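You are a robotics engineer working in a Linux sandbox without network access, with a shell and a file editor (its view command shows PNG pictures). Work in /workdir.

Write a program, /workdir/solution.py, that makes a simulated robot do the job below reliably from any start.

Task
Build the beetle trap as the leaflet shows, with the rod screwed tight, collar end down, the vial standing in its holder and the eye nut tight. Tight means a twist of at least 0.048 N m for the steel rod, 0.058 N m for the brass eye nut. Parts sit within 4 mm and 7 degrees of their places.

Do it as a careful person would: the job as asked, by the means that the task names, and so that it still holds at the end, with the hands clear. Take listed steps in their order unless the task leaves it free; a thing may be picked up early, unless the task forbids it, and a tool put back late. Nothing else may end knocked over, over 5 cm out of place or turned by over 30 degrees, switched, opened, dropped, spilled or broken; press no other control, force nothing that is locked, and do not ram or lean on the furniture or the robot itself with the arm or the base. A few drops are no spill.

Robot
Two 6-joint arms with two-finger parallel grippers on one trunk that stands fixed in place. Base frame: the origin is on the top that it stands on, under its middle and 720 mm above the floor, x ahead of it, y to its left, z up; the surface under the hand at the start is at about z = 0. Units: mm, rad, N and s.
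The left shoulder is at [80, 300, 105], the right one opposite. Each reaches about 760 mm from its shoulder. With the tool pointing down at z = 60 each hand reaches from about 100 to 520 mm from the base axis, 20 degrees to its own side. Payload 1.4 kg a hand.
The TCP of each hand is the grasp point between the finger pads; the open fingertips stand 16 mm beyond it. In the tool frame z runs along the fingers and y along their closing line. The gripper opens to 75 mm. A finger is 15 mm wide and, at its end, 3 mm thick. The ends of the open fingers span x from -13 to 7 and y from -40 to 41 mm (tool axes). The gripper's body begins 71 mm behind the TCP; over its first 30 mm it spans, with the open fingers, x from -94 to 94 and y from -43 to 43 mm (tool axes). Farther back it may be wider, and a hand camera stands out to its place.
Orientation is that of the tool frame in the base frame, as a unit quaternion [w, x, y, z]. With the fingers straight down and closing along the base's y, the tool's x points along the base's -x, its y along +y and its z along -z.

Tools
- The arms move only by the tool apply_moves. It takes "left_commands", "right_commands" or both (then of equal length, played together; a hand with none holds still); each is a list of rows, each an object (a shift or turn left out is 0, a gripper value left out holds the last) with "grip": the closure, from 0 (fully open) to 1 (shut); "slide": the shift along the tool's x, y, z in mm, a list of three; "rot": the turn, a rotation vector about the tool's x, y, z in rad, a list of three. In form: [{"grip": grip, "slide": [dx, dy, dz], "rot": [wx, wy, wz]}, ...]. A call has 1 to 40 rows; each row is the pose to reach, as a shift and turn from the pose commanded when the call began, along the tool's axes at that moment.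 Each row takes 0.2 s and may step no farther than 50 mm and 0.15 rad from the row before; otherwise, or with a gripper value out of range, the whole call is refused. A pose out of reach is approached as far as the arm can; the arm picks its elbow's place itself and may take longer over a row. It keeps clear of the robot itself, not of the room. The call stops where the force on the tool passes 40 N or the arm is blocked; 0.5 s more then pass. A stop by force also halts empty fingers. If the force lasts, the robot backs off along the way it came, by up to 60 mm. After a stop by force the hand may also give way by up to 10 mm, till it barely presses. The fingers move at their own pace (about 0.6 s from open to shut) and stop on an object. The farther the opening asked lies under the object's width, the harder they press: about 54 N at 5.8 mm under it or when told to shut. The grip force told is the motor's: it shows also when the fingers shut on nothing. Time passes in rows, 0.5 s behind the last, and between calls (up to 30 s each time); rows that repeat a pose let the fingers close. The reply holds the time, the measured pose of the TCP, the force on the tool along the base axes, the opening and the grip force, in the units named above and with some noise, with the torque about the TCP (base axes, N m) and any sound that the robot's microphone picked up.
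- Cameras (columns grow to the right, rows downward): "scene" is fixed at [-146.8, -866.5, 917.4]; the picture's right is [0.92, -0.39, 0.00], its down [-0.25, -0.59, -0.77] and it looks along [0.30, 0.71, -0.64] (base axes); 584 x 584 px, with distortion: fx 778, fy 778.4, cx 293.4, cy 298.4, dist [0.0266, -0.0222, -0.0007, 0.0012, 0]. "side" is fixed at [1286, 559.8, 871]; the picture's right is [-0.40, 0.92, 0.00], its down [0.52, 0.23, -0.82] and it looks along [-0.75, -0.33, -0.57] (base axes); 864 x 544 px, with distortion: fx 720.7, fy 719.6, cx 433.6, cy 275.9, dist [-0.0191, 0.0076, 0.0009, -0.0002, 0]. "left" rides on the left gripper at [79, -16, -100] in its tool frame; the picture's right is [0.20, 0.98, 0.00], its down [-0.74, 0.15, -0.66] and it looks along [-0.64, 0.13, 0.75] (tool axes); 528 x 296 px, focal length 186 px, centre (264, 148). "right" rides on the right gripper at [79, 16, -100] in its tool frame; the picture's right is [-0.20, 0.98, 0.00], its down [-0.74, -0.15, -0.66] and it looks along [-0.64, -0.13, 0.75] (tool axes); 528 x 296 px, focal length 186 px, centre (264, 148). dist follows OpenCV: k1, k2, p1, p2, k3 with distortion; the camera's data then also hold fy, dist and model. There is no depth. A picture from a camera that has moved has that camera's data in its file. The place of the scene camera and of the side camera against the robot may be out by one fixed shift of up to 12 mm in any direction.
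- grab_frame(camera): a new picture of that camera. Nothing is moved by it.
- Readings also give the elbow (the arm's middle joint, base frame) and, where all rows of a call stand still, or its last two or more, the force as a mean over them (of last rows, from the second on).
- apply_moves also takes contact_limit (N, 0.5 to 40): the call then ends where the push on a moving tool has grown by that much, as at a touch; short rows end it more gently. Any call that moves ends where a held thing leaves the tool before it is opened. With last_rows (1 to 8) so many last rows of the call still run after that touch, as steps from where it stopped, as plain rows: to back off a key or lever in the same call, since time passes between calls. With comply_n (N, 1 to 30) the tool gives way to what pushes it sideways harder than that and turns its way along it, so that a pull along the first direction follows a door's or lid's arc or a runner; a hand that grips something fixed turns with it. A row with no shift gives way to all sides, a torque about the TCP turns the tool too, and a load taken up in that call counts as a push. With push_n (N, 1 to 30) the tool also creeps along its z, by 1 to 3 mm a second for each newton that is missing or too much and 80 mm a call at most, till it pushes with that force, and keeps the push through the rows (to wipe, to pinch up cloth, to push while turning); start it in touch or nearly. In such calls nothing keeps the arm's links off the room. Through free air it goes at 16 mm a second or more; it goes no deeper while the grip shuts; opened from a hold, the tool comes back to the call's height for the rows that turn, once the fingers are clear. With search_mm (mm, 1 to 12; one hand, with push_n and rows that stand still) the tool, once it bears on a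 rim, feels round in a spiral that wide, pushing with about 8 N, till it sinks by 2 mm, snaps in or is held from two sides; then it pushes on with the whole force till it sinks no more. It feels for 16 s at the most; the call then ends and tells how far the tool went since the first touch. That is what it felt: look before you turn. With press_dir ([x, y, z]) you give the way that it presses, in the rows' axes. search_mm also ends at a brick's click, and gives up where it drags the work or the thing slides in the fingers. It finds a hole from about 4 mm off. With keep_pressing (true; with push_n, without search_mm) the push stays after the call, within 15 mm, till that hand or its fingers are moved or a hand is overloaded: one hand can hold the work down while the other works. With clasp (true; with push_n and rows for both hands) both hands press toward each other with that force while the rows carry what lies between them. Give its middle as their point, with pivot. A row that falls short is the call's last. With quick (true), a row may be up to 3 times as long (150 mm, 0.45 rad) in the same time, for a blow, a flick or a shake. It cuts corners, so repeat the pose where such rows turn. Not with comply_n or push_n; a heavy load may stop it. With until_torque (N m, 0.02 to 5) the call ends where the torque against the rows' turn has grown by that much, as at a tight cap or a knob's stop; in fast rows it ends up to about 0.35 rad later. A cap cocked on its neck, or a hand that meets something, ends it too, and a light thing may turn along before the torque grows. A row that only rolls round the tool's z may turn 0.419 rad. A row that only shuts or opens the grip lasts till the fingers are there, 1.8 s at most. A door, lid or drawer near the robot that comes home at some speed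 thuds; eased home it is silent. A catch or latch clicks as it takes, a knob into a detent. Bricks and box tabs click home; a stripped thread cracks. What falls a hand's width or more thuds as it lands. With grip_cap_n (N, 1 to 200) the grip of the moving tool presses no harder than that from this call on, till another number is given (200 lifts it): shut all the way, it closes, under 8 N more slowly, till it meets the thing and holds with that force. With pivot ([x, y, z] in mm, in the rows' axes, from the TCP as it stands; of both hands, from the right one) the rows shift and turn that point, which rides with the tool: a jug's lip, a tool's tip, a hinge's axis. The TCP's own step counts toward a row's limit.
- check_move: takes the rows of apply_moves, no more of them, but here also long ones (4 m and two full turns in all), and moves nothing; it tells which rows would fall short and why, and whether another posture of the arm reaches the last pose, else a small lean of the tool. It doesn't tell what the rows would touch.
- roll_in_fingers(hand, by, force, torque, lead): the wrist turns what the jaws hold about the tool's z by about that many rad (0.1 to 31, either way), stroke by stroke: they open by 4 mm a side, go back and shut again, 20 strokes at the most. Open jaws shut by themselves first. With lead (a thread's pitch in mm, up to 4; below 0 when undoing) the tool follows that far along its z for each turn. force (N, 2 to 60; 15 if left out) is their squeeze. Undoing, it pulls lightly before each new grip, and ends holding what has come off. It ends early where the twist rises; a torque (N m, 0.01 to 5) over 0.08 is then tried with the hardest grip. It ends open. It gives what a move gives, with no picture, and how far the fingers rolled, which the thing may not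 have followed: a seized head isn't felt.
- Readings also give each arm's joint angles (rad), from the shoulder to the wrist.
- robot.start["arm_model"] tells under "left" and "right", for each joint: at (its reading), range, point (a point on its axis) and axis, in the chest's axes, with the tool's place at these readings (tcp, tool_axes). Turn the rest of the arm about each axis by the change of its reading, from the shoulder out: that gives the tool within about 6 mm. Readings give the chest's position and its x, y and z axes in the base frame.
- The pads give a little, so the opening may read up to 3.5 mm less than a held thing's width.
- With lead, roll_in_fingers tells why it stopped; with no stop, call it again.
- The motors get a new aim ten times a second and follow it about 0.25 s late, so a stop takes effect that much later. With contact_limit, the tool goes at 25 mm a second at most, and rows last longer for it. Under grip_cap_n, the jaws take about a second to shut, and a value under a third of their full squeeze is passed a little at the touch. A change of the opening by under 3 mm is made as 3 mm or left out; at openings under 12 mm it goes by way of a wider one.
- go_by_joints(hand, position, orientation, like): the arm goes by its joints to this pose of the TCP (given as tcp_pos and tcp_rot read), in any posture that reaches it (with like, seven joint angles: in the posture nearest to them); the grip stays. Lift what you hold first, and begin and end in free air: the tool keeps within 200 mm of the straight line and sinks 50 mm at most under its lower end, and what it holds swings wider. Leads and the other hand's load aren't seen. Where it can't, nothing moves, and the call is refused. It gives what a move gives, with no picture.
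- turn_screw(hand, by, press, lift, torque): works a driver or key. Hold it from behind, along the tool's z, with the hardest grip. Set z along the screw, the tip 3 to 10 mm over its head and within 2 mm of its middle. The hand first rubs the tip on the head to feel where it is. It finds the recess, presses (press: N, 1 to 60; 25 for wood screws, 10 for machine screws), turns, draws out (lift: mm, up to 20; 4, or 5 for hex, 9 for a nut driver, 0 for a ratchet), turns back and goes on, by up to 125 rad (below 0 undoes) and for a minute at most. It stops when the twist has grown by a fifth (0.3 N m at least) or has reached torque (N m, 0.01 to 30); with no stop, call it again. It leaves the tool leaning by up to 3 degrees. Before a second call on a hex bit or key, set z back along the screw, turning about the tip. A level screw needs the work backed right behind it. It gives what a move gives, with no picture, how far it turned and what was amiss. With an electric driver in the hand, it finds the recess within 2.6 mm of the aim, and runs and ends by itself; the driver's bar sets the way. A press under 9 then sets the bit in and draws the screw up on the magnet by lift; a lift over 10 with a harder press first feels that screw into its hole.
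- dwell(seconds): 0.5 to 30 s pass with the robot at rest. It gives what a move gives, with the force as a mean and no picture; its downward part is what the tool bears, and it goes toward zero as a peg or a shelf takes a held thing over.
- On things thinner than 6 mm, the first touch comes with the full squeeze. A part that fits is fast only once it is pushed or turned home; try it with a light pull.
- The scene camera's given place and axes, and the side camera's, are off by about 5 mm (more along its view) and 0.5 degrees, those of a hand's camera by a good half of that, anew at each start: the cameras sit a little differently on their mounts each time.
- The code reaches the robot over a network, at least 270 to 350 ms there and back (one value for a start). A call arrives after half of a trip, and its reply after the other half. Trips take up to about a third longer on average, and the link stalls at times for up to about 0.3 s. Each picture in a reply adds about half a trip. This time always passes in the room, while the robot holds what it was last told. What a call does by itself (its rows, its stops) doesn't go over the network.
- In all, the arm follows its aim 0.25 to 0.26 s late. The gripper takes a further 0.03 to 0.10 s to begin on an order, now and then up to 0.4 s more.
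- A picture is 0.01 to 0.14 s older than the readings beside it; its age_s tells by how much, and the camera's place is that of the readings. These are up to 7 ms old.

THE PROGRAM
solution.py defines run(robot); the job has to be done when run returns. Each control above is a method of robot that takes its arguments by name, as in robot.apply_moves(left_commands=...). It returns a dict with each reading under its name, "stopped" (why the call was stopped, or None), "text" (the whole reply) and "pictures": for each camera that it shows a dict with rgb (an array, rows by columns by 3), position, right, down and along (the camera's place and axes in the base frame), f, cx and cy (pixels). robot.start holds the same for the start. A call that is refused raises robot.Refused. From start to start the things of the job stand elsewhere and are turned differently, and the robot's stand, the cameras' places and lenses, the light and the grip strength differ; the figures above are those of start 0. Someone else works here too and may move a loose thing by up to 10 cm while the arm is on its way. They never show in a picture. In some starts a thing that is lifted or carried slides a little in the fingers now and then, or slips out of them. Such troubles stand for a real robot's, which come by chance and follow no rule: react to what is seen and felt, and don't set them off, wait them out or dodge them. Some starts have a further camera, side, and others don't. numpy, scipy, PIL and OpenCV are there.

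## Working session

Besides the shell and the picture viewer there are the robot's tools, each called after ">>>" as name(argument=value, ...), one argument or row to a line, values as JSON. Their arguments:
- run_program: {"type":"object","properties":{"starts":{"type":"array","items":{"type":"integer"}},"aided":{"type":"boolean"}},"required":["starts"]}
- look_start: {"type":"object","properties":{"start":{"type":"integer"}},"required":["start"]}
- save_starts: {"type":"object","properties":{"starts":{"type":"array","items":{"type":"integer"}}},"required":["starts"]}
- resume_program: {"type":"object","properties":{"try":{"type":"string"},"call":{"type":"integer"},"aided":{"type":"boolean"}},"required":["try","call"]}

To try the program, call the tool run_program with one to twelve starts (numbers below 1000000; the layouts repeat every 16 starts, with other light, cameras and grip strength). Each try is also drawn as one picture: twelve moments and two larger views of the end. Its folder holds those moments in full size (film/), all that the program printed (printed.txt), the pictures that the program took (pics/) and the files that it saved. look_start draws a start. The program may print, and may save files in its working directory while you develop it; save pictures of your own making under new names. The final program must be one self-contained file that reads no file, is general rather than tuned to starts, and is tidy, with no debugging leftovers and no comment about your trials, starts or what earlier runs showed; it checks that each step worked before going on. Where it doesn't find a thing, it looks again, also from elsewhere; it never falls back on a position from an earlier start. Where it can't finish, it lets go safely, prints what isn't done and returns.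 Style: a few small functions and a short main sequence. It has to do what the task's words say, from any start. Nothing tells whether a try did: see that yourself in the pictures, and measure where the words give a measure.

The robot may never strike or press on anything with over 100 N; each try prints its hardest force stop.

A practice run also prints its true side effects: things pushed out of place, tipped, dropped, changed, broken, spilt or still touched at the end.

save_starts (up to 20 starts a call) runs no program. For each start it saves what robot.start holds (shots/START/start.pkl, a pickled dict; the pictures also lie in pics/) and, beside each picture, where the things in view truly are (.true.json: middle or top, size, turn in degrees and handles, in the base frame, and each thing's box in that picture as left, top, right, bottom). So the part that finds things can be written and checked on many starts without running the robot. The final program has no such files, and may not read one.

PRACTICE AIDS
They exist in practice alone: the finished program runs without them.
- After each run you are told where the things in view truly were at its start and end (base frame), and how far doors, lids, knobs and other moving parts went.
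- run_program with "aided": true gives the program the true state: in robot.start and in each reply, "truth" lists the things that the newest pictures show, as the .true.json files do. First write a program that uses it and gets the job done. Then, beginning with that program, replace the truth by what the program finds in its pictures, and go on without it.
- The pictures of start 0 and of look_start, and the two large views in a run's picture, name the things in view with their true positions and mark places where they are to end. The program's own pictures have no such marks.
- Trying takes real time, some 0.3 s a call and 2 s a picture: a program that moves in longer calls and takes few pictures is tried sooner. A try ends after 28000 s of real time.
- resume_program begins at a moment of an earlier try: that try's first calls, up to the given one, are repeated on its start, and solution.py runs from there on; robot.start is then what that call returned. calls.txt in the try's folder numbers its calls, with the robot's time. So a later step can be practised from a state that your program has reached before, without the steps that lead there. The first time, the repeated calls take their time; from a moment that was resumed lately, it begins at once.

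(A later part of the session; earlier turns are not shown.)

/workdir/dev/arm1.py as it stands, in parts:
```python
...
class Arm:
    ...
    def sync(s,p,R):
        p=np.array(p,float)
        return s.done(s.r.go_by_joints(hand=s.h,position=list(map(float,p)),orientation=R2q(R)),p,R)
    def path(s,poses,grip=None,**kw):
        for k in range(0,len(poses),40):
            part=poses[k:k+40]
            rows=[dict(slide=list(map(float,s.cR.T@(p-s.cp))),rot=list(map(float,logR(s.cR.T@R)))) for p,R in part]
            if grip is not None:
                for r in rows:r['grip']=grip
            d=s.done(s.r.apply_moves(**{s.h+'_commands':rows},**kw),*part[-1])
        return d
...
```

>>> run_program(
  starts=[0,12,13],
  aided=true,
)

```text
start 0: the program ran to its end; ended at 198 s after 138 calls; force stops 0; side effects: none; picture: runs/004_start0/film.png
truly, at the start (base frame, mm): white collecting cup middle [319.0, 96.0, 25.0], turned -5.0 degrees; green strainer middle [417.0, -284.0, 12.0], turned -86.0 degrees; black spacer middle [162.0, -109.0, 8.0], turned -149.0 degrees; red funnel middle [195.0, 373.0, 21.0], turned -144.0 degrees; black spacer middle [90.0, 37.0, 8.0], turned -151.0 degrees; red funnel middle [365.0, 352.0, 24.0], turned -90.0 degrees; black spacer middle [310.0, -285.0, 8.0], turned 102.0 degrees; red funnel middle [410.0, 527.0, 16.0], turned 107.0 degrees; yellow lure holder middle [219.0, 113.0, 19.0], turned 29.0 degrees; brown lure vial middle [293.0, -195.0, 24.0], turned 61.0 degrees; white rain roof middle [420.0, -42.0, 19.0], turned -176.0 degrees; steel rod middle [367.0, 271.0, 24.0], turned -90.0 degrees; brass eye nut middle [550.0, -134.0, 9.0], turned 132.0 degrees; funnel board middle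 [365.0, 360.0, 15.0], turned -90.0 degrees; roof board middle [365.0, -130.0, 15.0], turned -90.0 degrees; beetle trap leaflet middle [616.0, 115.0, 133.0], turned -90.0 degrees
truly, at the end (base frame, mm): white collecting cup middle [319.0, 96.0, 25.0], turned -5.0 degrees; green strainer middle [417.0, -284.0, 12.0], turned -86.0 degrees; black spacer middle [162.0, -109.0, 8.0], turned -149.0 degrees; red funnel middle [195.0, 373.0, 21.0], turned -144.0 degrees; black spacer middle [96.0, -13.0, 8.0], turned -150.0 degrees; red funnel middle [365.0, 352.0, 24.0], turned -90.0 degrees; black spacer middle [310.0, -285.0, 8.0], turned 102.0 degrees; red funnel middle [410.0, 527.0, 16.0], turned 107.0 degrees; yellow lure holder middle [219.0, 113.0, 19.0], turned 29.0 degrees; brown lure vial middle [293.0, -195.0, 24.0], turned 61.0 degrees; white rain roof middle [420.0, -42.0, 19.0], turned -176.0 degrees; steel rod middle [367.0, 271.0, 24.0], turned -90.0 degrees; brass eye nut middle [550.0, -134.0, 9.0], turned 132.0 degrees; funnel board middle [365.0, 360.0, 15.0], turned -90.0 degrees; roof board middle [365.0, -130.0, 15.0], turned -90.0 degrees; beetle trap leaflet middle [627.0, 116.0, 133.0], turned -88.0 degrees
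truly, parts that move: corn mill crank turns from 0 (shut) to 360 (open) degrees: -0 at the start, -0 to -0 on the way, -0 at the end
7 -0.22] F [1.4 7.5 3.9] [-0.2   0.05  0.07] o 74.9 0.0  {'right hand out of reach, approached as far as the arm can': "row 3 (row 3: the arm would meet the robot's body; short by 10.0 mm and 0.017 rad)"}
117 pic right spacer
118 right t 174.8 cmd [93.99 81.82 51.  ] err [ 0.11 -0.72 10.9 ] [-0.65 -0.13  0.31] F [ -0.7 -11.4  -2.6] [ 0.16  0.05 -0.04] o 75.0 0.0  
119 pic right spacer
120 right t 177.3 cmd [90. 37. 46.] err [ 2.2 16.5 11. ] [-7.65  4.62 18.98] F [0.5 3.6 0.3] [-0.04  0.1   0.03] o 75.0 0.0  {'right hand out of reach, approached as far as the arm can': "row 6 (row 6: the arm would meet the robot's body; short by 6.0 mm and 0.122 rad)"}
121 pic right spacer
122 right t 180.3 cmd [ 90.  37. 130.] err [ 5.6 26.4  9.3] [-7.62  3.88 18.43] F [-3.1 -8.2 -6.1] [ 0.14 -0.07 -0.12] o 75.0 0.1  
123 right t 182.2 cmd [319.  96. 130.] err [-109.6   66.5   -0.3] [-6.71  4.84 28.49] F [1.6 7.3 0.3] [-0.21 -0.01 -0.13] o 75.0 0.0  {'right hand out of reach, approached as far as the arm can': 'row 4 (row 4: joint 4 at its end (1 is at the shoulder); short by 5.0 mm and 0.0 rad)'}
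124 pic right cup
125 right t 183.9 cmd [319.  96.  80.] err [-112.6   57.2  -10.4] [-8.22  5.52 28.17] F [0.5 4.2 0.2] [-0.1  -0.01 -0.02] o 75.0 0.1  
126 pic right cup
127 right t 186.8 cmd [319.  96.  80.] err [-111.4   60.4    2. ] [-6.41  4.68 28.8 ] F [ 0.  -0.2  0.1] [ 0.03 -0.05  0.05] o 75.0 0.0  
128 pic right cup
129 right t 189.7 cmd [319.  96. 130.] err [-109.7   66.2    1.6] [-6.93  4.39 28.05] F [-5.  -8.1 -2.1] [ 0.12 -0.07 -0.1 ] o 75.0 0.1  
130 right t 191.0 cmd [ 330. -300.  150.] err [-85.3 441.4 -21.2] [ 8.61 -7.46 80.01] F [2.5 7.6 2.3] [-0.09  0.07 -0.02] o 75.0 0.0  {'right hand out of reach, approached as far as the arm can': 'row 2 (row 2: joint 4 at its end (1 is at the shoulder); short by 41.0 mm and 0.087 rad)'}
131 right t 192.2 cmd [ 330. -300.  150.] err [-85.2 441.3 -21.7] [ 8.62 -7.33 79.85] F [ 1.3  0.9 -0.4] [-0.03  0.   -0.01] o 38.0 0.0  
132 pic right grip
133 right t 193.9 cmd [ 330. -300.  150.] err [-85.  441.2 -21.6] [ 8.49 -7.46 80.01] F [ 0.3 -0.1 -0.4] [-0.03 -0.02 -0.02] o 15.0 0.0  
134 pic right grip
135 right t 195.6 cmd [ 330. -300.  150.] err [-84.8 441.1 -21.7] [ 8.49 -7.46 80.01] F [ 0.  -0.5 -0.5] [ 0.03 -0.02 -0.02] o 0.0 41.1  
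136 pic right grip
137 right t 197.5 cmd [ 330. -300.  150.] err [-85.2 440.8 -21.6] [ 8.61 -7.59 80.  ] F [1.4 3.1 0.8] [-0.08  0.03 -0.01] o 74.9 0.1  
138 pic right grip
real 139.60777831077576

start 12: the program ran to its end; ended at 186 s after 127 calls; force stops 0; side effects: none; picture: runs/004_start12/film.png
truly, at the start (base frame, mm): white collecting cup middle [363.0, 127.0, 25.0], turned 171.0 degrees; green strainer middle [191.0, -338.0, 8.0], turned 116.0 degrees; black spacer middle [176.0, 43.0, 8.0], turned -50.0 degrees; red funnel middle [157.0, 174.0, 16.0], turned -8.0 degrees; black spacer middle [247.0, 61.0, 8.0], turned -76.0 degrees; red funnel middle [344.0, 395.0, 24.0], turned 14.0 degrees; black spacer middle [243.0, -225.0, 16.0], turned -90.0 degrees; red funnel middle [483.0, 504.0, 20.0], turned -84.0 degrees; yellow lure holder middle [480.0, -237.0, 27.0], turned 147.0 degrees; brown lure vial middle [284.0, -218.0, 24.0], turned -55.0 degrees; white rain roof middle [430.0, -85.0, 19.0], turned -90.0 degrees; steel rod middle [367.0, 271.0, 24.0], turned -90.0 degrees; brass eye nut middle [318.0, -305.0, 9.0], turned -15.0 degrees; funnel board middle [365.0, 360.0, 15.0], turned -90.0 degrees; roof board middle [365.0, -130.0, 15.0], turned -90.0 degrees; beetle trap leaflet middle [616.0, 115.0, 133.0], turned -90.0 degrees
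truly, at the end (base frame, mm): white collecting cup middle [363.0, 127.0, 25.0], turned 171.0 degrees; green strainer middle [191.0, -338.0, 8.0], turned 116.0 degrees; black spacer middle [176.0, 43.0, 8.0], turned -50.0 degrees; red funnel middle [157.0, 174.0, 16.0], turned -8.0 degrees; black spacer middle [247.0, 61.0, 8.0], turned -76.0 degrees; red funnel middle [344.0, 395.0, 24.0], turned 14.0 degrees; black spacer middle [243.0, -225.0, 16.0], turned -90.0 degrees; red funnel middle [483.0, 504.0, 20.0], turned -84.0 degrees; yellow lure holder middle [480.0, -237.0, 27.0], turned 147.0 degrees; brown lure vial middle [284.0, -218.0, 24.0], turned -55.0 degrees; white rain roof middle [430.0, -85.0, 19.0], turned -90.0 degrees; steel rod middle [367.0, 271.0, 24.0], turned -90.0 degrees; brass eye nut middle [318.0, -305.0, 9.0], turned -15.0 degrees; funnel board middle [365.0, 360.0, 15.0], turned -90.0 degrees; roof board middle [365.0, -130.0, 15.0], turned -90.0 degrees; beetle trap leaflet middle [616.0, 115.0, 133.0], turned -90.0 degrees
truly, parts that move: corn mill crank turns from 0 (shut) to 360 (open) degrees: -0 at the start, -0 to -0 on the way, -0 at the end
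4.32 -0.04] F [-9.7 -3.6 -7.4] [ 0.04 -0.13 -0.14] o 74.9 0.1  
105 right t 160.5 cmd [176.  43. 130.] err [ 8.7  0.2 86.8] [ 0.9   4.38 -0.09] F [ 1.2 -0.6  0.7] [-0.14  0.13  0.11] o 74.9 0.1  
106 pic right spacer
107 right t 162.5 cmd [176.  43.  46.] err [ 1.6  0.8 88.4] [0.88 4.85 0.2 ] F [2.3 3.8 2.7] [-0.13  0.04  0.03] o 74.9 0.0  
108 pic right spacer
109 right t 164.8 cmd [190.42  85.63  51.  ] err [-0.62 -7.43 88.7 ] [ 6.1   3.11 -0.4 ] F [-3.  -4.3 -1.6] [ 0.03 -0.04 -0.02] o 74.9 0.1  {'right hand out of reach, approached as far as the arm can': 'row 5 (row 5: joint 4 at its end (1 is at the shoulder); short by 8.0 mm and 0.087 rad)'}
110 pic right spacer
111 right t 167.8 cmd [176.  43.  46.] err [-2.1 -6.6 82.4] [ 5.34  3.42 -0.34] F [3.  5.2 2.2] [0.01 0.06 0.12] o 74.9 0.1  
112 pic right spacer
113 right t 170.9 cmd [176.  43. 130.] err [  2.6 -13.2  79.6] [ 5.42  2.9  -0.53] F [-0.3 -0.7 -3.3] [ 0.06 -0.09 -0.06] o 74.9 0.1  
114 right t 172.6 cmd [363.   126.99 130.  ] err [-68.3  -25.29 105.9 ] [6.41 2.02 6.31] F [-2.2 -3.6 -2.7] [0.09 0.08 0.02] o 74.9 0.2  {'right hand out of reach, approached as far as the arm can': 'row 4 (row 4: joint 4 at its end (1 is at the shoulder); short by 11.0 mm and 0.017 rad)'}
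115 pic right cup
116 right t 174.4 cmd [363. 127.  80.] err [-68.9 -20.7 100.6] [5.44 2.92 6.25] F [5.3 8.2 4.7] [-0.14  0.01 -0.14] o 74.9 0.1  
117 pic right cup
118 right t 176.2 cmd [363. 127. 130.] err [-67.9 -25.2 103.2] [6.34 2.27 6.09] F [-6.5 -6.5 -6.6] [ 0.07 -0.18 -0.03] o 74.9 0.2  
119 right t 177.8 cmd [ 330. -300.  150.] err [ 22.5 307.8  83.9] [ 13.23 -15.05  47.82] F [-8.1 -7.1 -7.6] [ 0.2  -0.04 -0.01] o 74.9 0.1  {'right hand out of reach, approached as far as the arm can': 'row 3 (row 3: joint 4 at its end (1 is at the shoulder); short by 21.0 mm and 0.052 rad)'}
120 right t 179.1 cmd [ 330. -300.  150.] err [ 21.6 309.   84.8] [ 13.33 -15.04  47.93] F [0.6 0.9 0.5] [-0.03  0.01  0.  ] o 37.8 0.1  
121 pic right grip
122 right t 181.0 cmd [ 330. -300.  150.] err [ 21.7 308.8  84.8] [ 13.33 -15.04  47.93] F [-0.5  0.1 -0.1] [ 0.01 -0.01  0.04] o 14.8 0.0  
123 pic right grip
124 right t 182.8 cmd [ 330. -300.  150.] err [ 21.8 308.7  84.8] [ 13.33 -15.04  47.93] F [-0.8 -0.2  0.2] [-0.01  0.02  0.02] o 0.0 45.8  
125 pic right grip
126 right t 184.9 cmd [ 330. -300.  150.] err [ 21.2 308.7  82.8] [ 13.58 -14.71  48.1 ] F [1.8 1.2 1.3] [-0.05  0.02 -0.03] o 74.9 0.0  
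127 pic right grip
real 124.56436848640442

start 13: the program ran to its end; ended at 206 s after 130 calls; force stops 0; side effects: none; picture: runs/004_start13/film.png
truly, at the start (base frame, mm): white collecting cup middle [356.0, 26.0, 25.0], turned 133.0 degrees; green strainer middle [379.0, -401.0, 8.0], turned -71.0 degrees; black spacer middle [471.0, -282.0, 16.0], turned 159.0 degrees; red funnel middle [130.0, 110.0, 16.0], turned 123.0 degrees; black spacer middle [460.0, -39.0, 8.0], turned -115.0 degrees; red funnel middle [365.0, 252.0, 24.0], turned -90.0 degrees; black spacer middle [285.0, -287.0, 16.0], turned -74.0 degrees; red funnel middle [357.0, 415.0, 16.0], turned -28.0 degrees; yellow lure holder middle [296.0, -118.0, 27.0], turned 169.0 degrees; brown lure vial middle [227.0, -379.0, 16.0], turned 164.0 degrees; white rain roof middle [440.0, -177.0, 19.0], turned -178.0 degrees; steel rod middle [367.0, 171.0, 24.0], turned -90.0 degrees; brass eye nut middle [215.0, -50.0, 9.0], turned -147.0 degrees; funnel board middle [365.0, 260.0, 15.0], turned -90.0 degrees; roof board middle [365.0, -230.0, 15.0], turned -90.0 degrees; beetle trap leaflet middle [616.0, 15.0, 133.0], turned -90.0 degrees
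truly, at the end (base frame, mm): white collecting cup middle [356.0, 26.0, 25.0], turned 133.0 degrees; green strainer middle [379.0, -401.0, 8.0], turned -71.0 degrees; black spacer middle [471.0, -282.0, 16.0], turned 159.0 degrees; red funnel middle [130.0, 110.0, 16.0], turned 123.0 degrees; black spacer middle [460.0, -39.0, 8.0], turned -115.0 degrees; red funnel middle [365.0, 252.0, 24.0], turned -90.0 degrees; black spacer middle [285.0, -287.0, 16.0], turned -74.0 degrees; red funnel middle [357.0, 415.0, 16.0], turned -28.0 degrees; yellow lure holder middle [296.0, -118.0, 27.0], turned 169.0 degrees; brown lure vial middle [227.0, -379.0, 16.0], turned 164.0 degrees; white rain roof middle [440.0, -177.0, 19.0], turned -178.0 degrees; steel rod middle [367.0, 171.0, 24.0], turned -90.0 degrees; brass eye nut middle [215.0, -50.0, 9.0], turned -147.0 degrees; funnel board middle [365.0, 260.0, 15.0], turned -90.0 degrees; roof board middle [365.0, -230.0, 15.0], turned -90.0 degrees; beetle trap leaflet middle [616.0, 15.0, 133.0], turned -90.0 degrees
truly, parts that move: corn mill crank turns from 0 (shut) to 360 (open) degrees: -0 at the start, -0 to -0 on the way, -0 at the end
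cmd [ 440. -177.  130.] err [ 2.9 -2.  33.6] [ 1.35  2.21 -0.  ] F [8.4 4.1 4. ] [-0.04  0.1  -0.1 ] o 75.0 0.1  
102 pic right rain roof
103 right t 168.2 cmd [ 440. -177.   60.] err [ 1.3  0.4 31.6] [ 1.23  2.8  -0.1 ] F [5.6 1.6 1.8] [-0.02  0.08  0.04] o 75.0 0.1  
104 pic right rain roof
105 right t 171.3 cmd [ 440. -177.   60.] err [-0.7  0.4 33. ] [1.18 2.21 0.33] F [-4.7 -1.9 -2.7] [ 0.03 -0.03  0.1 ] o 75.0 0.0  
106 pic right rain roof
107 right t 174.5 cmd [ 440. -177.  130.] err [ 3.2 -1.  28.7] [0.99 2.86 0.07] F [-3.3 -0.6 -3.6] [-0.01 -0.07 -0.08] o 75.0 0.1  
108 right t 175.9 cmd [ 471. -282.  130.] err [ 2.1  0.2 28.9] [1.33 2.3  0.26] F [ 8.  -1.   4.4] [0.06 0.09 0.06] o 75.0 0.1  
109 pic right spacer
110 right t 178.2 cmd [ 471. -282.   54.] err [ 0.1  0.4 27.5] [1.4  2.85 0.02] F [-0.6 -0.6 -0.2] [-0.01  0.12  0.02] o 75.0 0.0  
111 pic right spacer
112 right t 181.5 cmd [ 471. -282.   54.] err [-0.6  0.3 29.2] [1.24 2.4  0.37] F [-6.4 -0.6 -1.7] [ 0.05 -0.04  0.05] o 75.0 0.1  
113 pic right spacer
114 right t 184.7 cmd [ 471. -282.  130.] err [ 2.7 -1.2 25. ] [0.78 2.98 0.03] F [-8.6 -0.4 -5.7] [-0.02 -0.1  -0.1 ] o 75.0 0.0  
115 right t 187.2 cmd [356.  26. 130.] err [ 4.3 -1.7 41. ] [ 1.3   2.52 -0.27] F [-8.3 -9.5 -7.2] [ 0.02 -0.11 -0.1 ] o 75.0 0.0  
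116 pic right cup
117 right t 189.1 cmd [356.  26.  80.] err [ 2.8 -0.2 38.7] [0.98 2.45 0.15] F [6.  5.5 2.4] [-0.08  0.07  0.03] o 75.0 0.0  
118 pic right cup
119 right t 192.4 cmd [356.  26.  80.] err [ 0.8 -1.2 40.9] [1.44 2.48 0.27] F [-4.2 -4.6 -2.2] [-0.02 -0.06  0.03] o 75.0 0.1  
120 pic right cup
121 right t 195.5 cmd [356.  26. 130.] err [ 3.2 -1.6 35.3] [ 0.68  2.98 -0.07] F [-2.4 -1.  -2.2] [ 0.   -0.09 -0.07] o 75.0 0.1  
122 right t 198.3 cmd [ 330. -300.  150.] err [ 5.6  0.2 34.2] [1.13 2.25 0.28] F [7.2 0.4 4. ] [ 0.08 -0.03  0.06] o 75.0 0.0  
123 right t 199.7 cmd [ 330. -300.  150.] err [ 5.1  0.2 33.8] [1.14 2.36 0.16] F [-0.1 -0.9 -0.6] [ 0.04 -0.02 -0.04] o 38.1 0.1  
124 pic right grip
125 right t 201.5 cmd [ 330. -300.  150.] err [ 5.  -0.2 33.8] [1.14 2.36 0.16] F [ 0.8 -0.3  0.7] [-0.01 -0.03  0.01] o 15.0 0.1  
126 pic right grip
127 right t 203.3 cmd [ 330. -300.  150.] err [ 5.  -0.1 33.8] [1.13 2.36 0.28] F [ 0.5  0.2 -0.9] [-0.01 -0.03  0.01] o 0.0 44.6  
128 pic right grip
129 right t 205.4 cmd [ 330. -300.  150.] err [ 5.2 -0.5 33.9] [1.14 2.36 0.05] F [-0.3 -0.1 -0.1] [ 0.   -0.04 -0.02] o 75.0 0.1  
130 pic right grip
real 136.59585332870483
```

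```bash
cd /workdir; ls runs; cut -c1-220 runs/004_start0/printed.txt | grep -v pic | head -40; tail -qn1 runs/00[456]*/printed.txt
```

```text
002_start9
003_start0
004_start0
004_start12
004_start13
1 left t 1.2 cmd [330. 300. 150.] err [-0.1 -1.2  1. ] [-0.11 -0.04 -0.  ] F [ 1.2  0.4 -0.4] [-0.04 -0.05 -0.03] o 75.0 0.1  
3 left t 4.9 cmd [330. 300. 150.] err [-0.1 -0.1  0.6] [ 0.26  0.13 -0.23] F [3.8 0.7 2.4] [-0.01  0.06 -0.11] o 75.0 0.1  
5 left t 11.0 cmd [330. 300. 150.] err [ 0.1  1.4 -0.5] [-0.2   0.05  0.55] F [-5.  -0.4 -4. ] [ 0.06 -0.13  0.08] o 75.0 0.1  
7 left t 13.4 cmd [266.83 126.45 150.  ] err [-0.53  0.25  0.1 ] [-0.12  0.02  0.19] F [-0.4 -0.7 -0.4] [0.04 0.01 0.06] o 75.0 0.0  
9 left t 17.2 cmd [266.83 126.45 150.  ] err [-1.03  0.55 -1.4 ] [ 0.09 -0.1  -0.35] F [-0.4 -0.5  2.1] [ 0.02  0.11 -0.06] o 75.0 0.2  
11 left t 21.1 cmd [266.83 126.45 150.  ] err [-0.03 -1.25 -0.9 ] [ 0.38  0.08 -0.45] F [ 5.2 -3.   3.6] [0.03 0.08 0.  ] o 75.0 0.1  
13 left t 24.5 cmd [116.94  87.5  150.  ] err [ 0.26 -1.3  -0.2 ] [-0.07 -0.16  0.48] F [ 1.7 -1.   2. ] [0.01 0.07 0.01] o 75.0 0.0  
15 left t 28.4 cmd [116.94  87.5  150.  ] err [ 1.26  0.5  -0.1 ] [-0.    0.3   0.68] F [-1.7  2.6 -3. ] [-0.01 -0.04  0.11] o 75.0 0.0  
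17 left t 33.1 cmd [325.9  346.88 150.  ] err [-2.4   0.62 -1.5 ] [ 0.24  0.08 -0.32] F [-7.2 -1.4 -4.6] [-0.04 -0.13 -0.09] o 75.0 0.1  
19 left t 35.8 cmd [319.  96. 130.] err [ 1.1  0.4 -1.6] [0.21 0.36 0.08] F [ 3.2 -1.2  2.9] [-0.04  0.08  0.02] o 75.0 0.1  
21 left t 37.5 cmd [319.  96.  80.] err [ 1.   0.9 -1.4] [0.04 0.33 0.15] F [ 4.1 -3.6  2.7] [0.12 0.08 0.04] o 75.0 0.1  
23 left t 39.8 cmd [354.35  68.16  85.  ] err [-1.25  0.74  0.2 ] [-0.08 -0.22 -0.2 ] F [-9.   9.7 -3.9] [-0.13 -0.08 -0.06] o 75.0 0.0  
25 left t 42.7 cmd [319.  96.  80.] err [-0.4  0.3 -0.9] [ 0.08  0.69 -0.09] F [ 2.7 -2.4  1.4] [ 0.01  0.09 -0.07] o 75.0 0.1  
27 left t 45.6 cmd [319.  96. 130.] err [-0.8  0.2 -4. ] [0.57 0.38 0.18] F [-0.4  1.9 -5.8] [-0.07 -0.12  0.04] o 75.0 0.0  
28 left t 47.9 cmd [365. 352. 130.] err [ 1.9  0.8 -0.3] [-0.01 -0.17 -0.04] F [4.5 0.1 2.3] [0.02 0.07 0.03] o 75.0 0.1  
30 left t 49.6 cmd [365. 352.  70.] err [ 1.3 -0.2 -1.2] [-0.07  0.22 -0.19] F [2.8 0.8 2.2] [0.01 0.17 0.  ] o 75.0 0.0  
32 left t 51.9 cmd [409.36 359.56  75.  ] err [-1.36 -0.86  1.2 ] [ 0.25 -0.21 -0.16] F [-11.1  -1.6  -3.4] [-0.08 -0.13  0.09] o 75.0 0.2  
34 left t 54.8 cmd [365. 352.  70.] err [ 0.1 -0.3 -0.2] [-0.22  0.1  -0.15] F [2.  0.5 1.8] [-0.05  0.17 -0.11] o 75.0 0.0  
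36 left t 57.7 cmd [365. 352. 130.] err [-0.6 -0.9 -3.3] [-0.2   0.18  0.16] F [-4.2 -1.8 -5.4] [ 0.07 -0.11  0.08] o 75.0 0.2  
37 left t 60.1 cmd [219. 113. 130.] err [ 2.  -2.   0.6] [-0.36 -0.25  0.43] F [ 3.9 -1.1  2.6] [ 0.    0.01 -0.11] o 75.0 0.0  
39 left t 62.0 cmd [219. 113.  68.] err [ 0.1 -0.2  0.7] [0.18 0.32 0.18] F [ 1.5 -1.9  2.8] [0.09 0.02 0.05] o 75.0 0.0  
41 left t 64.3 cmd [248.15  78.72  73.  ] err [-1.05 -0.12  0.4 ] [ 0.16 -0.2  -0.17] F [-4.3  5.6 -3.5] [-0.08 -0.06 -0.05] o 75.0 0.0  
43 left t 67.2 cmd [219. 113.  68.] err [-0.2  0.  -0.3] [ 0.34  0.3  -0.31] F [ 4.  -2.4 -1.2] [-0.04  0.   -0.05] o 75.0 0.0  
45 left t 70.2 cmd [219. 113. 130.] err [ 0.2 -0.1 -1.6] [ 0.27 -0.19  0.03] F [ 0.8 -1.8 -0.3] [-0.03  0.03  0.03] o 75.0 0.1  
46 left t 72.2 cmd [257. 271. 130.] err [ 2.6 -0.8  0.9] [ 0.14 -0.27 -0.29] F [ 2.7 -3.8  2.3] [ 0.   -0.09  0.12] o 75.0 0.1  
48 left t 74.1 cmd [257. 271.  65.] err [ 0.2 -0.8 20.7] [ 0.38  1.76 -0.11] F [1.5 0.1 1.6] [-0.01  0.04 -0.04] o 75.0 0.1  {'left hand out of reach, approached as far as the arm can': "row 3 (row 3: the arm would meet 
50 left t 76.4 cmd [301.52 264.45  70.  ] err [-1.62 -0.45 17.9 ] [ 0.31  1.13 -0.12] F [-4.7  0.9 -2.2] [ 0.02 -0.12 -0.05] o 75.0 0.0  
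52 left t 79.3 cmd [257. 271.  65.] err [ 1.3 -0.9 19.9] [ 0.02  1.67 -0.  ] F [2.1 0.4 0.5] [-0.05 -0.01 -0.08] o 75.0 0.0  
54 left t 82.2 cmd [257. 271. 130.] err [ 1.7  0.4 16.7] [0.21 1.73 0.05] F [-2.4 -2.3 -5. ] [ 0.04 -0.14  0.08] o 75.0 0.0  
55 left t 83.6 cmd [330. 300. 150.] err [ 0.9 -1.5 16.7] [ 0.35  1.33 -0.21] F [-5.9 -0.4 -5.9] [ 0.01 -0.08  0.02] o 75.0 0.0  
56 left t 84.9 cmd [330. 300. 150.] err [ 2.  -0.8 17.2] [0.11 1.1  0.01] F [-1.6 -0.3 -1.6] [ 0.02 -0.01  0.  ] o 38.0 0.1  
58 left t 86.6 cmd [330. 300. 150.] err [ 2.1 -1.2 16.9] [ 0.12  1.33 -0.11] F [-1.1 -0.2 -1.1] [-0.02 -0.04 -0.03] o 15.0 0.1  
60 left t 88.3 cmd [330. 300. 150.] err [ 2.3 -0.7 17.2] [ 0.12  1.33 -0.11] F [-1.3  0.1 -1.1] [-0.05 -0.04  0.02] o 0.0 41.8  
62 left t 90.7 cmd [330. 300. 150.] err [ 1.8 -0.8 17.1] [0.11 1.56 0.  ] F [-0.2 -0.5  0.4] [ 0.03 -0.06 -0.02] o 74.5 0.0  
64 right t 92.4 cmd [ 330. -300.  150.] err [ 0.5  1.1 -0.2] [-0.01  0.3   0.23] F [6.7 0.  3.8] [ 0.13  0.17 -0.07] o 75.0 0.1  
66 right t 96.2 cmd [ 330. -300.  150.] err [-0.5 -0.6  0.4] [-0.19  0.38  0.39] F [6.8 0.1 4.2] [-0.06  0.12  0.06] o 75.0 0.0  
68 right t 102.2 cmd [ 330. -300.  150.] err [-0.4  0.8 -0.3] [ 0.1   0.13 -0.32] F [-1.8 -1.  -1.9] [ 0.1  -0.04 -0.06] o 75.0 0.0  
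70 right t 104.5 cmd [ 266.83 -126.45  150.  ] err [-1.43  0.75  0.7 ] [ 0.04 -0.1   0.21] F [ 0.3 -0.2 -3.5] [0.13 0.03 0.04] o 75.0 0.1  
72 right t 108.3 cmd [ 266.83 -126.45  150.  ] err [-0.83 -1.05 -0.8 ] [-0.1  -0.1   0.46] F [-6.1 -4.  -4.6] [-0.02  0.07  0.09] o 75.0 0.0  
74 right t 112.0 cmd [ 266.83 -126.45  150.  ] err [0.37 0.95 0.4 ] [-0.17 -0.01  0.3 ] F [0.3 0.8 0.4] [-0.02 -0.05 -0.01] o 75.0 0.1  
real 139.60777831077576
real 124.56436848640442
real 136.59585332870483
```

```bash
cd /workdir; cat > dev/ut.py <<'E'
import sys,glob,json
sys.path.insert(0,'/workdir/dev')
from kin import *
def load(run): return pickle.load(open(glob.glob(f'/workdir/runs/{run}/**/log.pkl',recursive=True)[0],'rb'))
def proj(c,P):
    d=np.asarray(P,float)-c['position'];z=d@c['along']
    return np.stack([d@c['right']/z*c['f']+c['cx'],d@c['down']/z*c.get('fy',c['f'])+c['cy']],-1)
def sheet(ims,cols,fn='/workdir/pics/a.png',labels=None):
    h=max(i.shape[0] for i in ims);w=max(i.shape[1] for i in ims)
    W=np.zeros(((len(ims)+cols-1)//cols*h,cols*w,3),np.uint8)
    for k,i in enumerate(ims):
        i=np.ascontiguousarray(i).copy()
        if i.ndim==2:i=np.dstack([i]*3)
        if labels: cv2.putText(i,str(labels[k]),(3,14),0,.5,(0,0,0),3);cv2.putText(i,str(labels[k]),(3,14),0,.5,(255,255,0),1)
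        W[k//cols*h:k//cols*h+i.shape[0],k%cols*w:k%cols*w+i.shape[1]]=i
    cv2.imwrite(fn,W[...,::-1])
def crop(im,uv,r,size=320):
    s=size/(2*r);M=np.array([[s,0,size/2-s*uv[0]],[0,s,size/2-s*uv[1]]])
    return cv2.warpAffine(im,M,(size,size),flags=cv2.INTER_CUBIC)
E
cat > /tmp/a.py <<'E'
from ut import *
ims=[];lb=[]
for run,tags in (('004_start0',['cup','funnel','holder']),('004_start13',['strainer','vial','nut','rain roof','spacer'])):
  L=load(run)
  for tag in tags:
    E=[(i,e) for i,e in enumerate(L) if e['kind']=='pic' and e['tag']==tag][1:4]
    for i,e in E:
        c=e['c'];t=min([t for t in e['truth'] if t['name'].endswith(tag)],key=lambda t:norm(t['centre']-e['p']))
        d=(t['centre']-c['position'])@c['along']
        ims.append(crop(c['rgb'],proj(c,t['centre']),max(t['size'])*.6*186/d+14)[::-1,::-1]);lb.append(f'{i} {tag}')
sheet(ims,6,labels=lb)
E
export PYTHONPATH=/workdir/dev; python3 /tmp/a.py
```

```text
Traceback (most recent call last):
  File "/tmp/a.py", line 1, in <module>
    from ut import *
  File "/workdir/dev/ut.py", line 3, in <module>
    from kin import *
  File "/workdir/dev/kin.py", line 1, in <module>
    import numpy as np, cv2, pickle, time
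ModuleNotFoundError: No module named 'cv2'
```

View /workdir/pics/a.png

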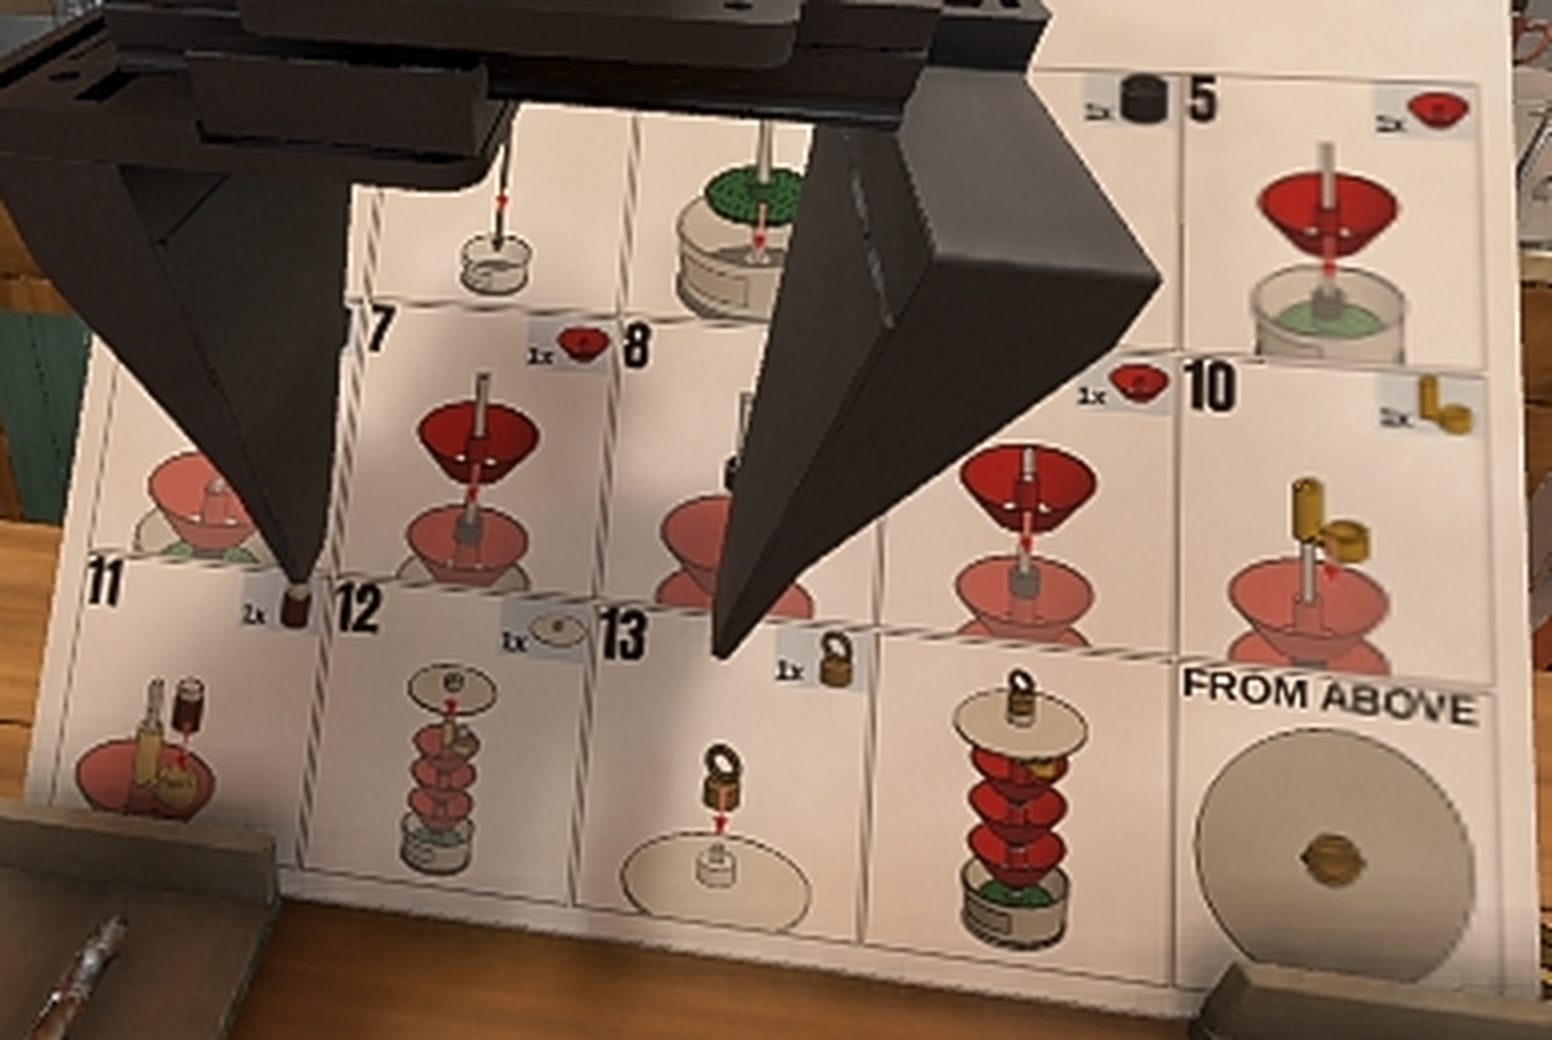

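```bash
cd /workdir; cat > py <<'E'
#!/bin/bash
PYTHONPATH=/workdir/dev:$PYTHONPATH exec python3 "$@"
E
chmod +x py; rm pics/a.png; ./py /tmp/a.py
```

```text
(no output)
```

View /workdir/pics/a.png

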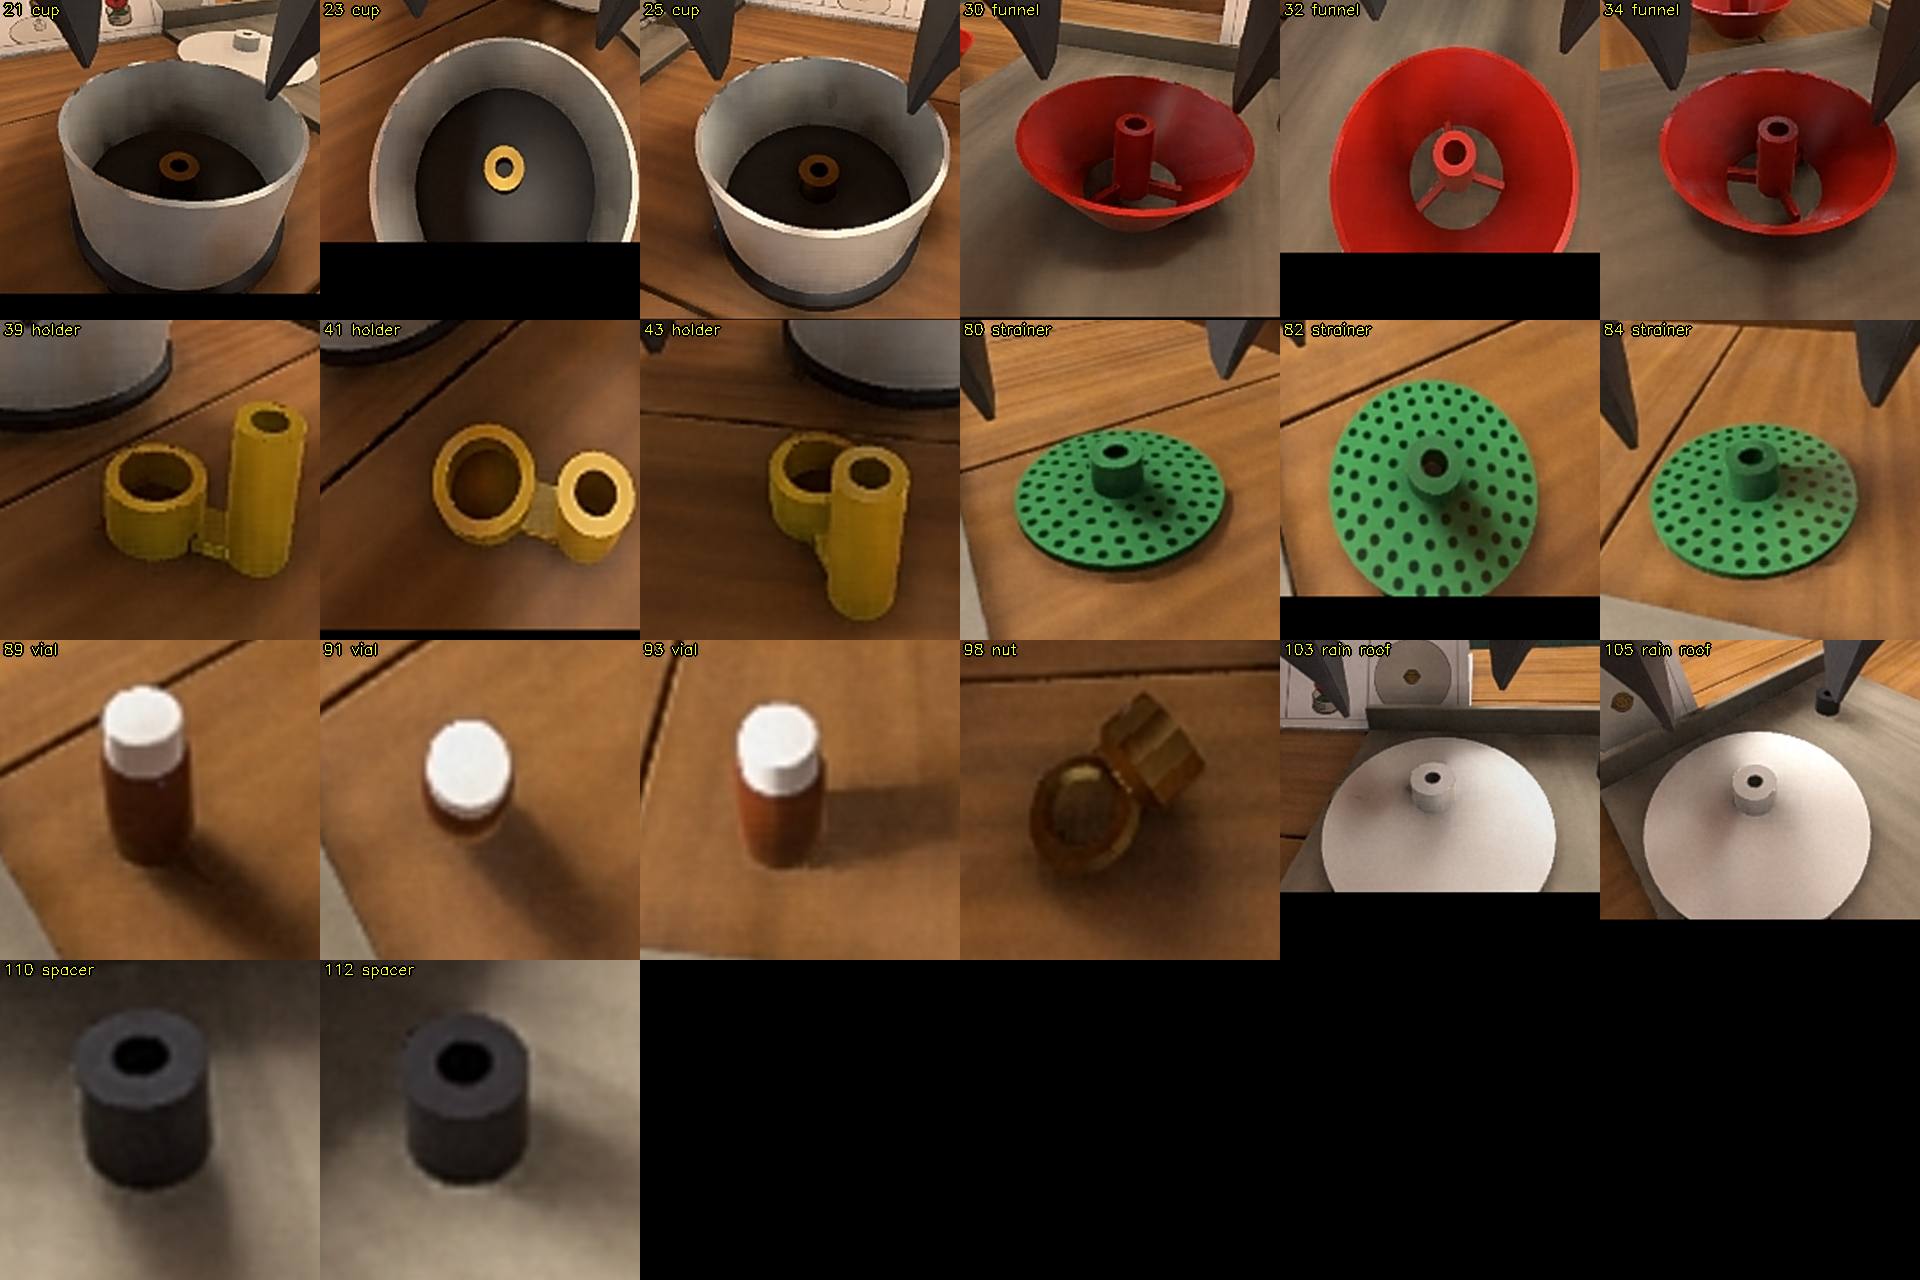

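```bash
cd /workdir; cat > /tmp/a.py <<'E'
from ut import *
ims=[];lb=[]
L=load('004_start13')
for i,e in enumerate(L):
    if e['kind']=='pic' and e['h']=='left' and e['tag'] in('rod',):
        ims.append(e['c']['rgb'][::-1,::-1]);lb.append(i)
for i,e in enumerate(L):
    if e['kind']=='pic' and e['h']=='left' and e['tag'] in('grip',) and e['o']<20:
        ims.append(e['c']['rgb'][::-1,::-1]);lb.append(i)
for i,e in [(i,e) for i,e in enumerate(L) if e['kind']=='pic' and e['h']=='right' and e['tag']=='s'][:6]:
        c=e['c'];im=c['rgb'].copy()
        for t in e['truth']:
            if (t['centre']-c['position'])@c['along']>20: cv2.circle(im,tuple(proj(c,t['centre']).round().astype(int).tolist()),2,(0,255,255),-1)
        ims.append(im[::-1,::-1]);lb.append(i)
sheet([cv2.resize(i,None,fx=1.2,fy=1.2,interpolation=cv2.INTER_CUBIC) for i in ims],3,labels=lb)
E
./py /tmp/a.py
```

```text
(no output)
```

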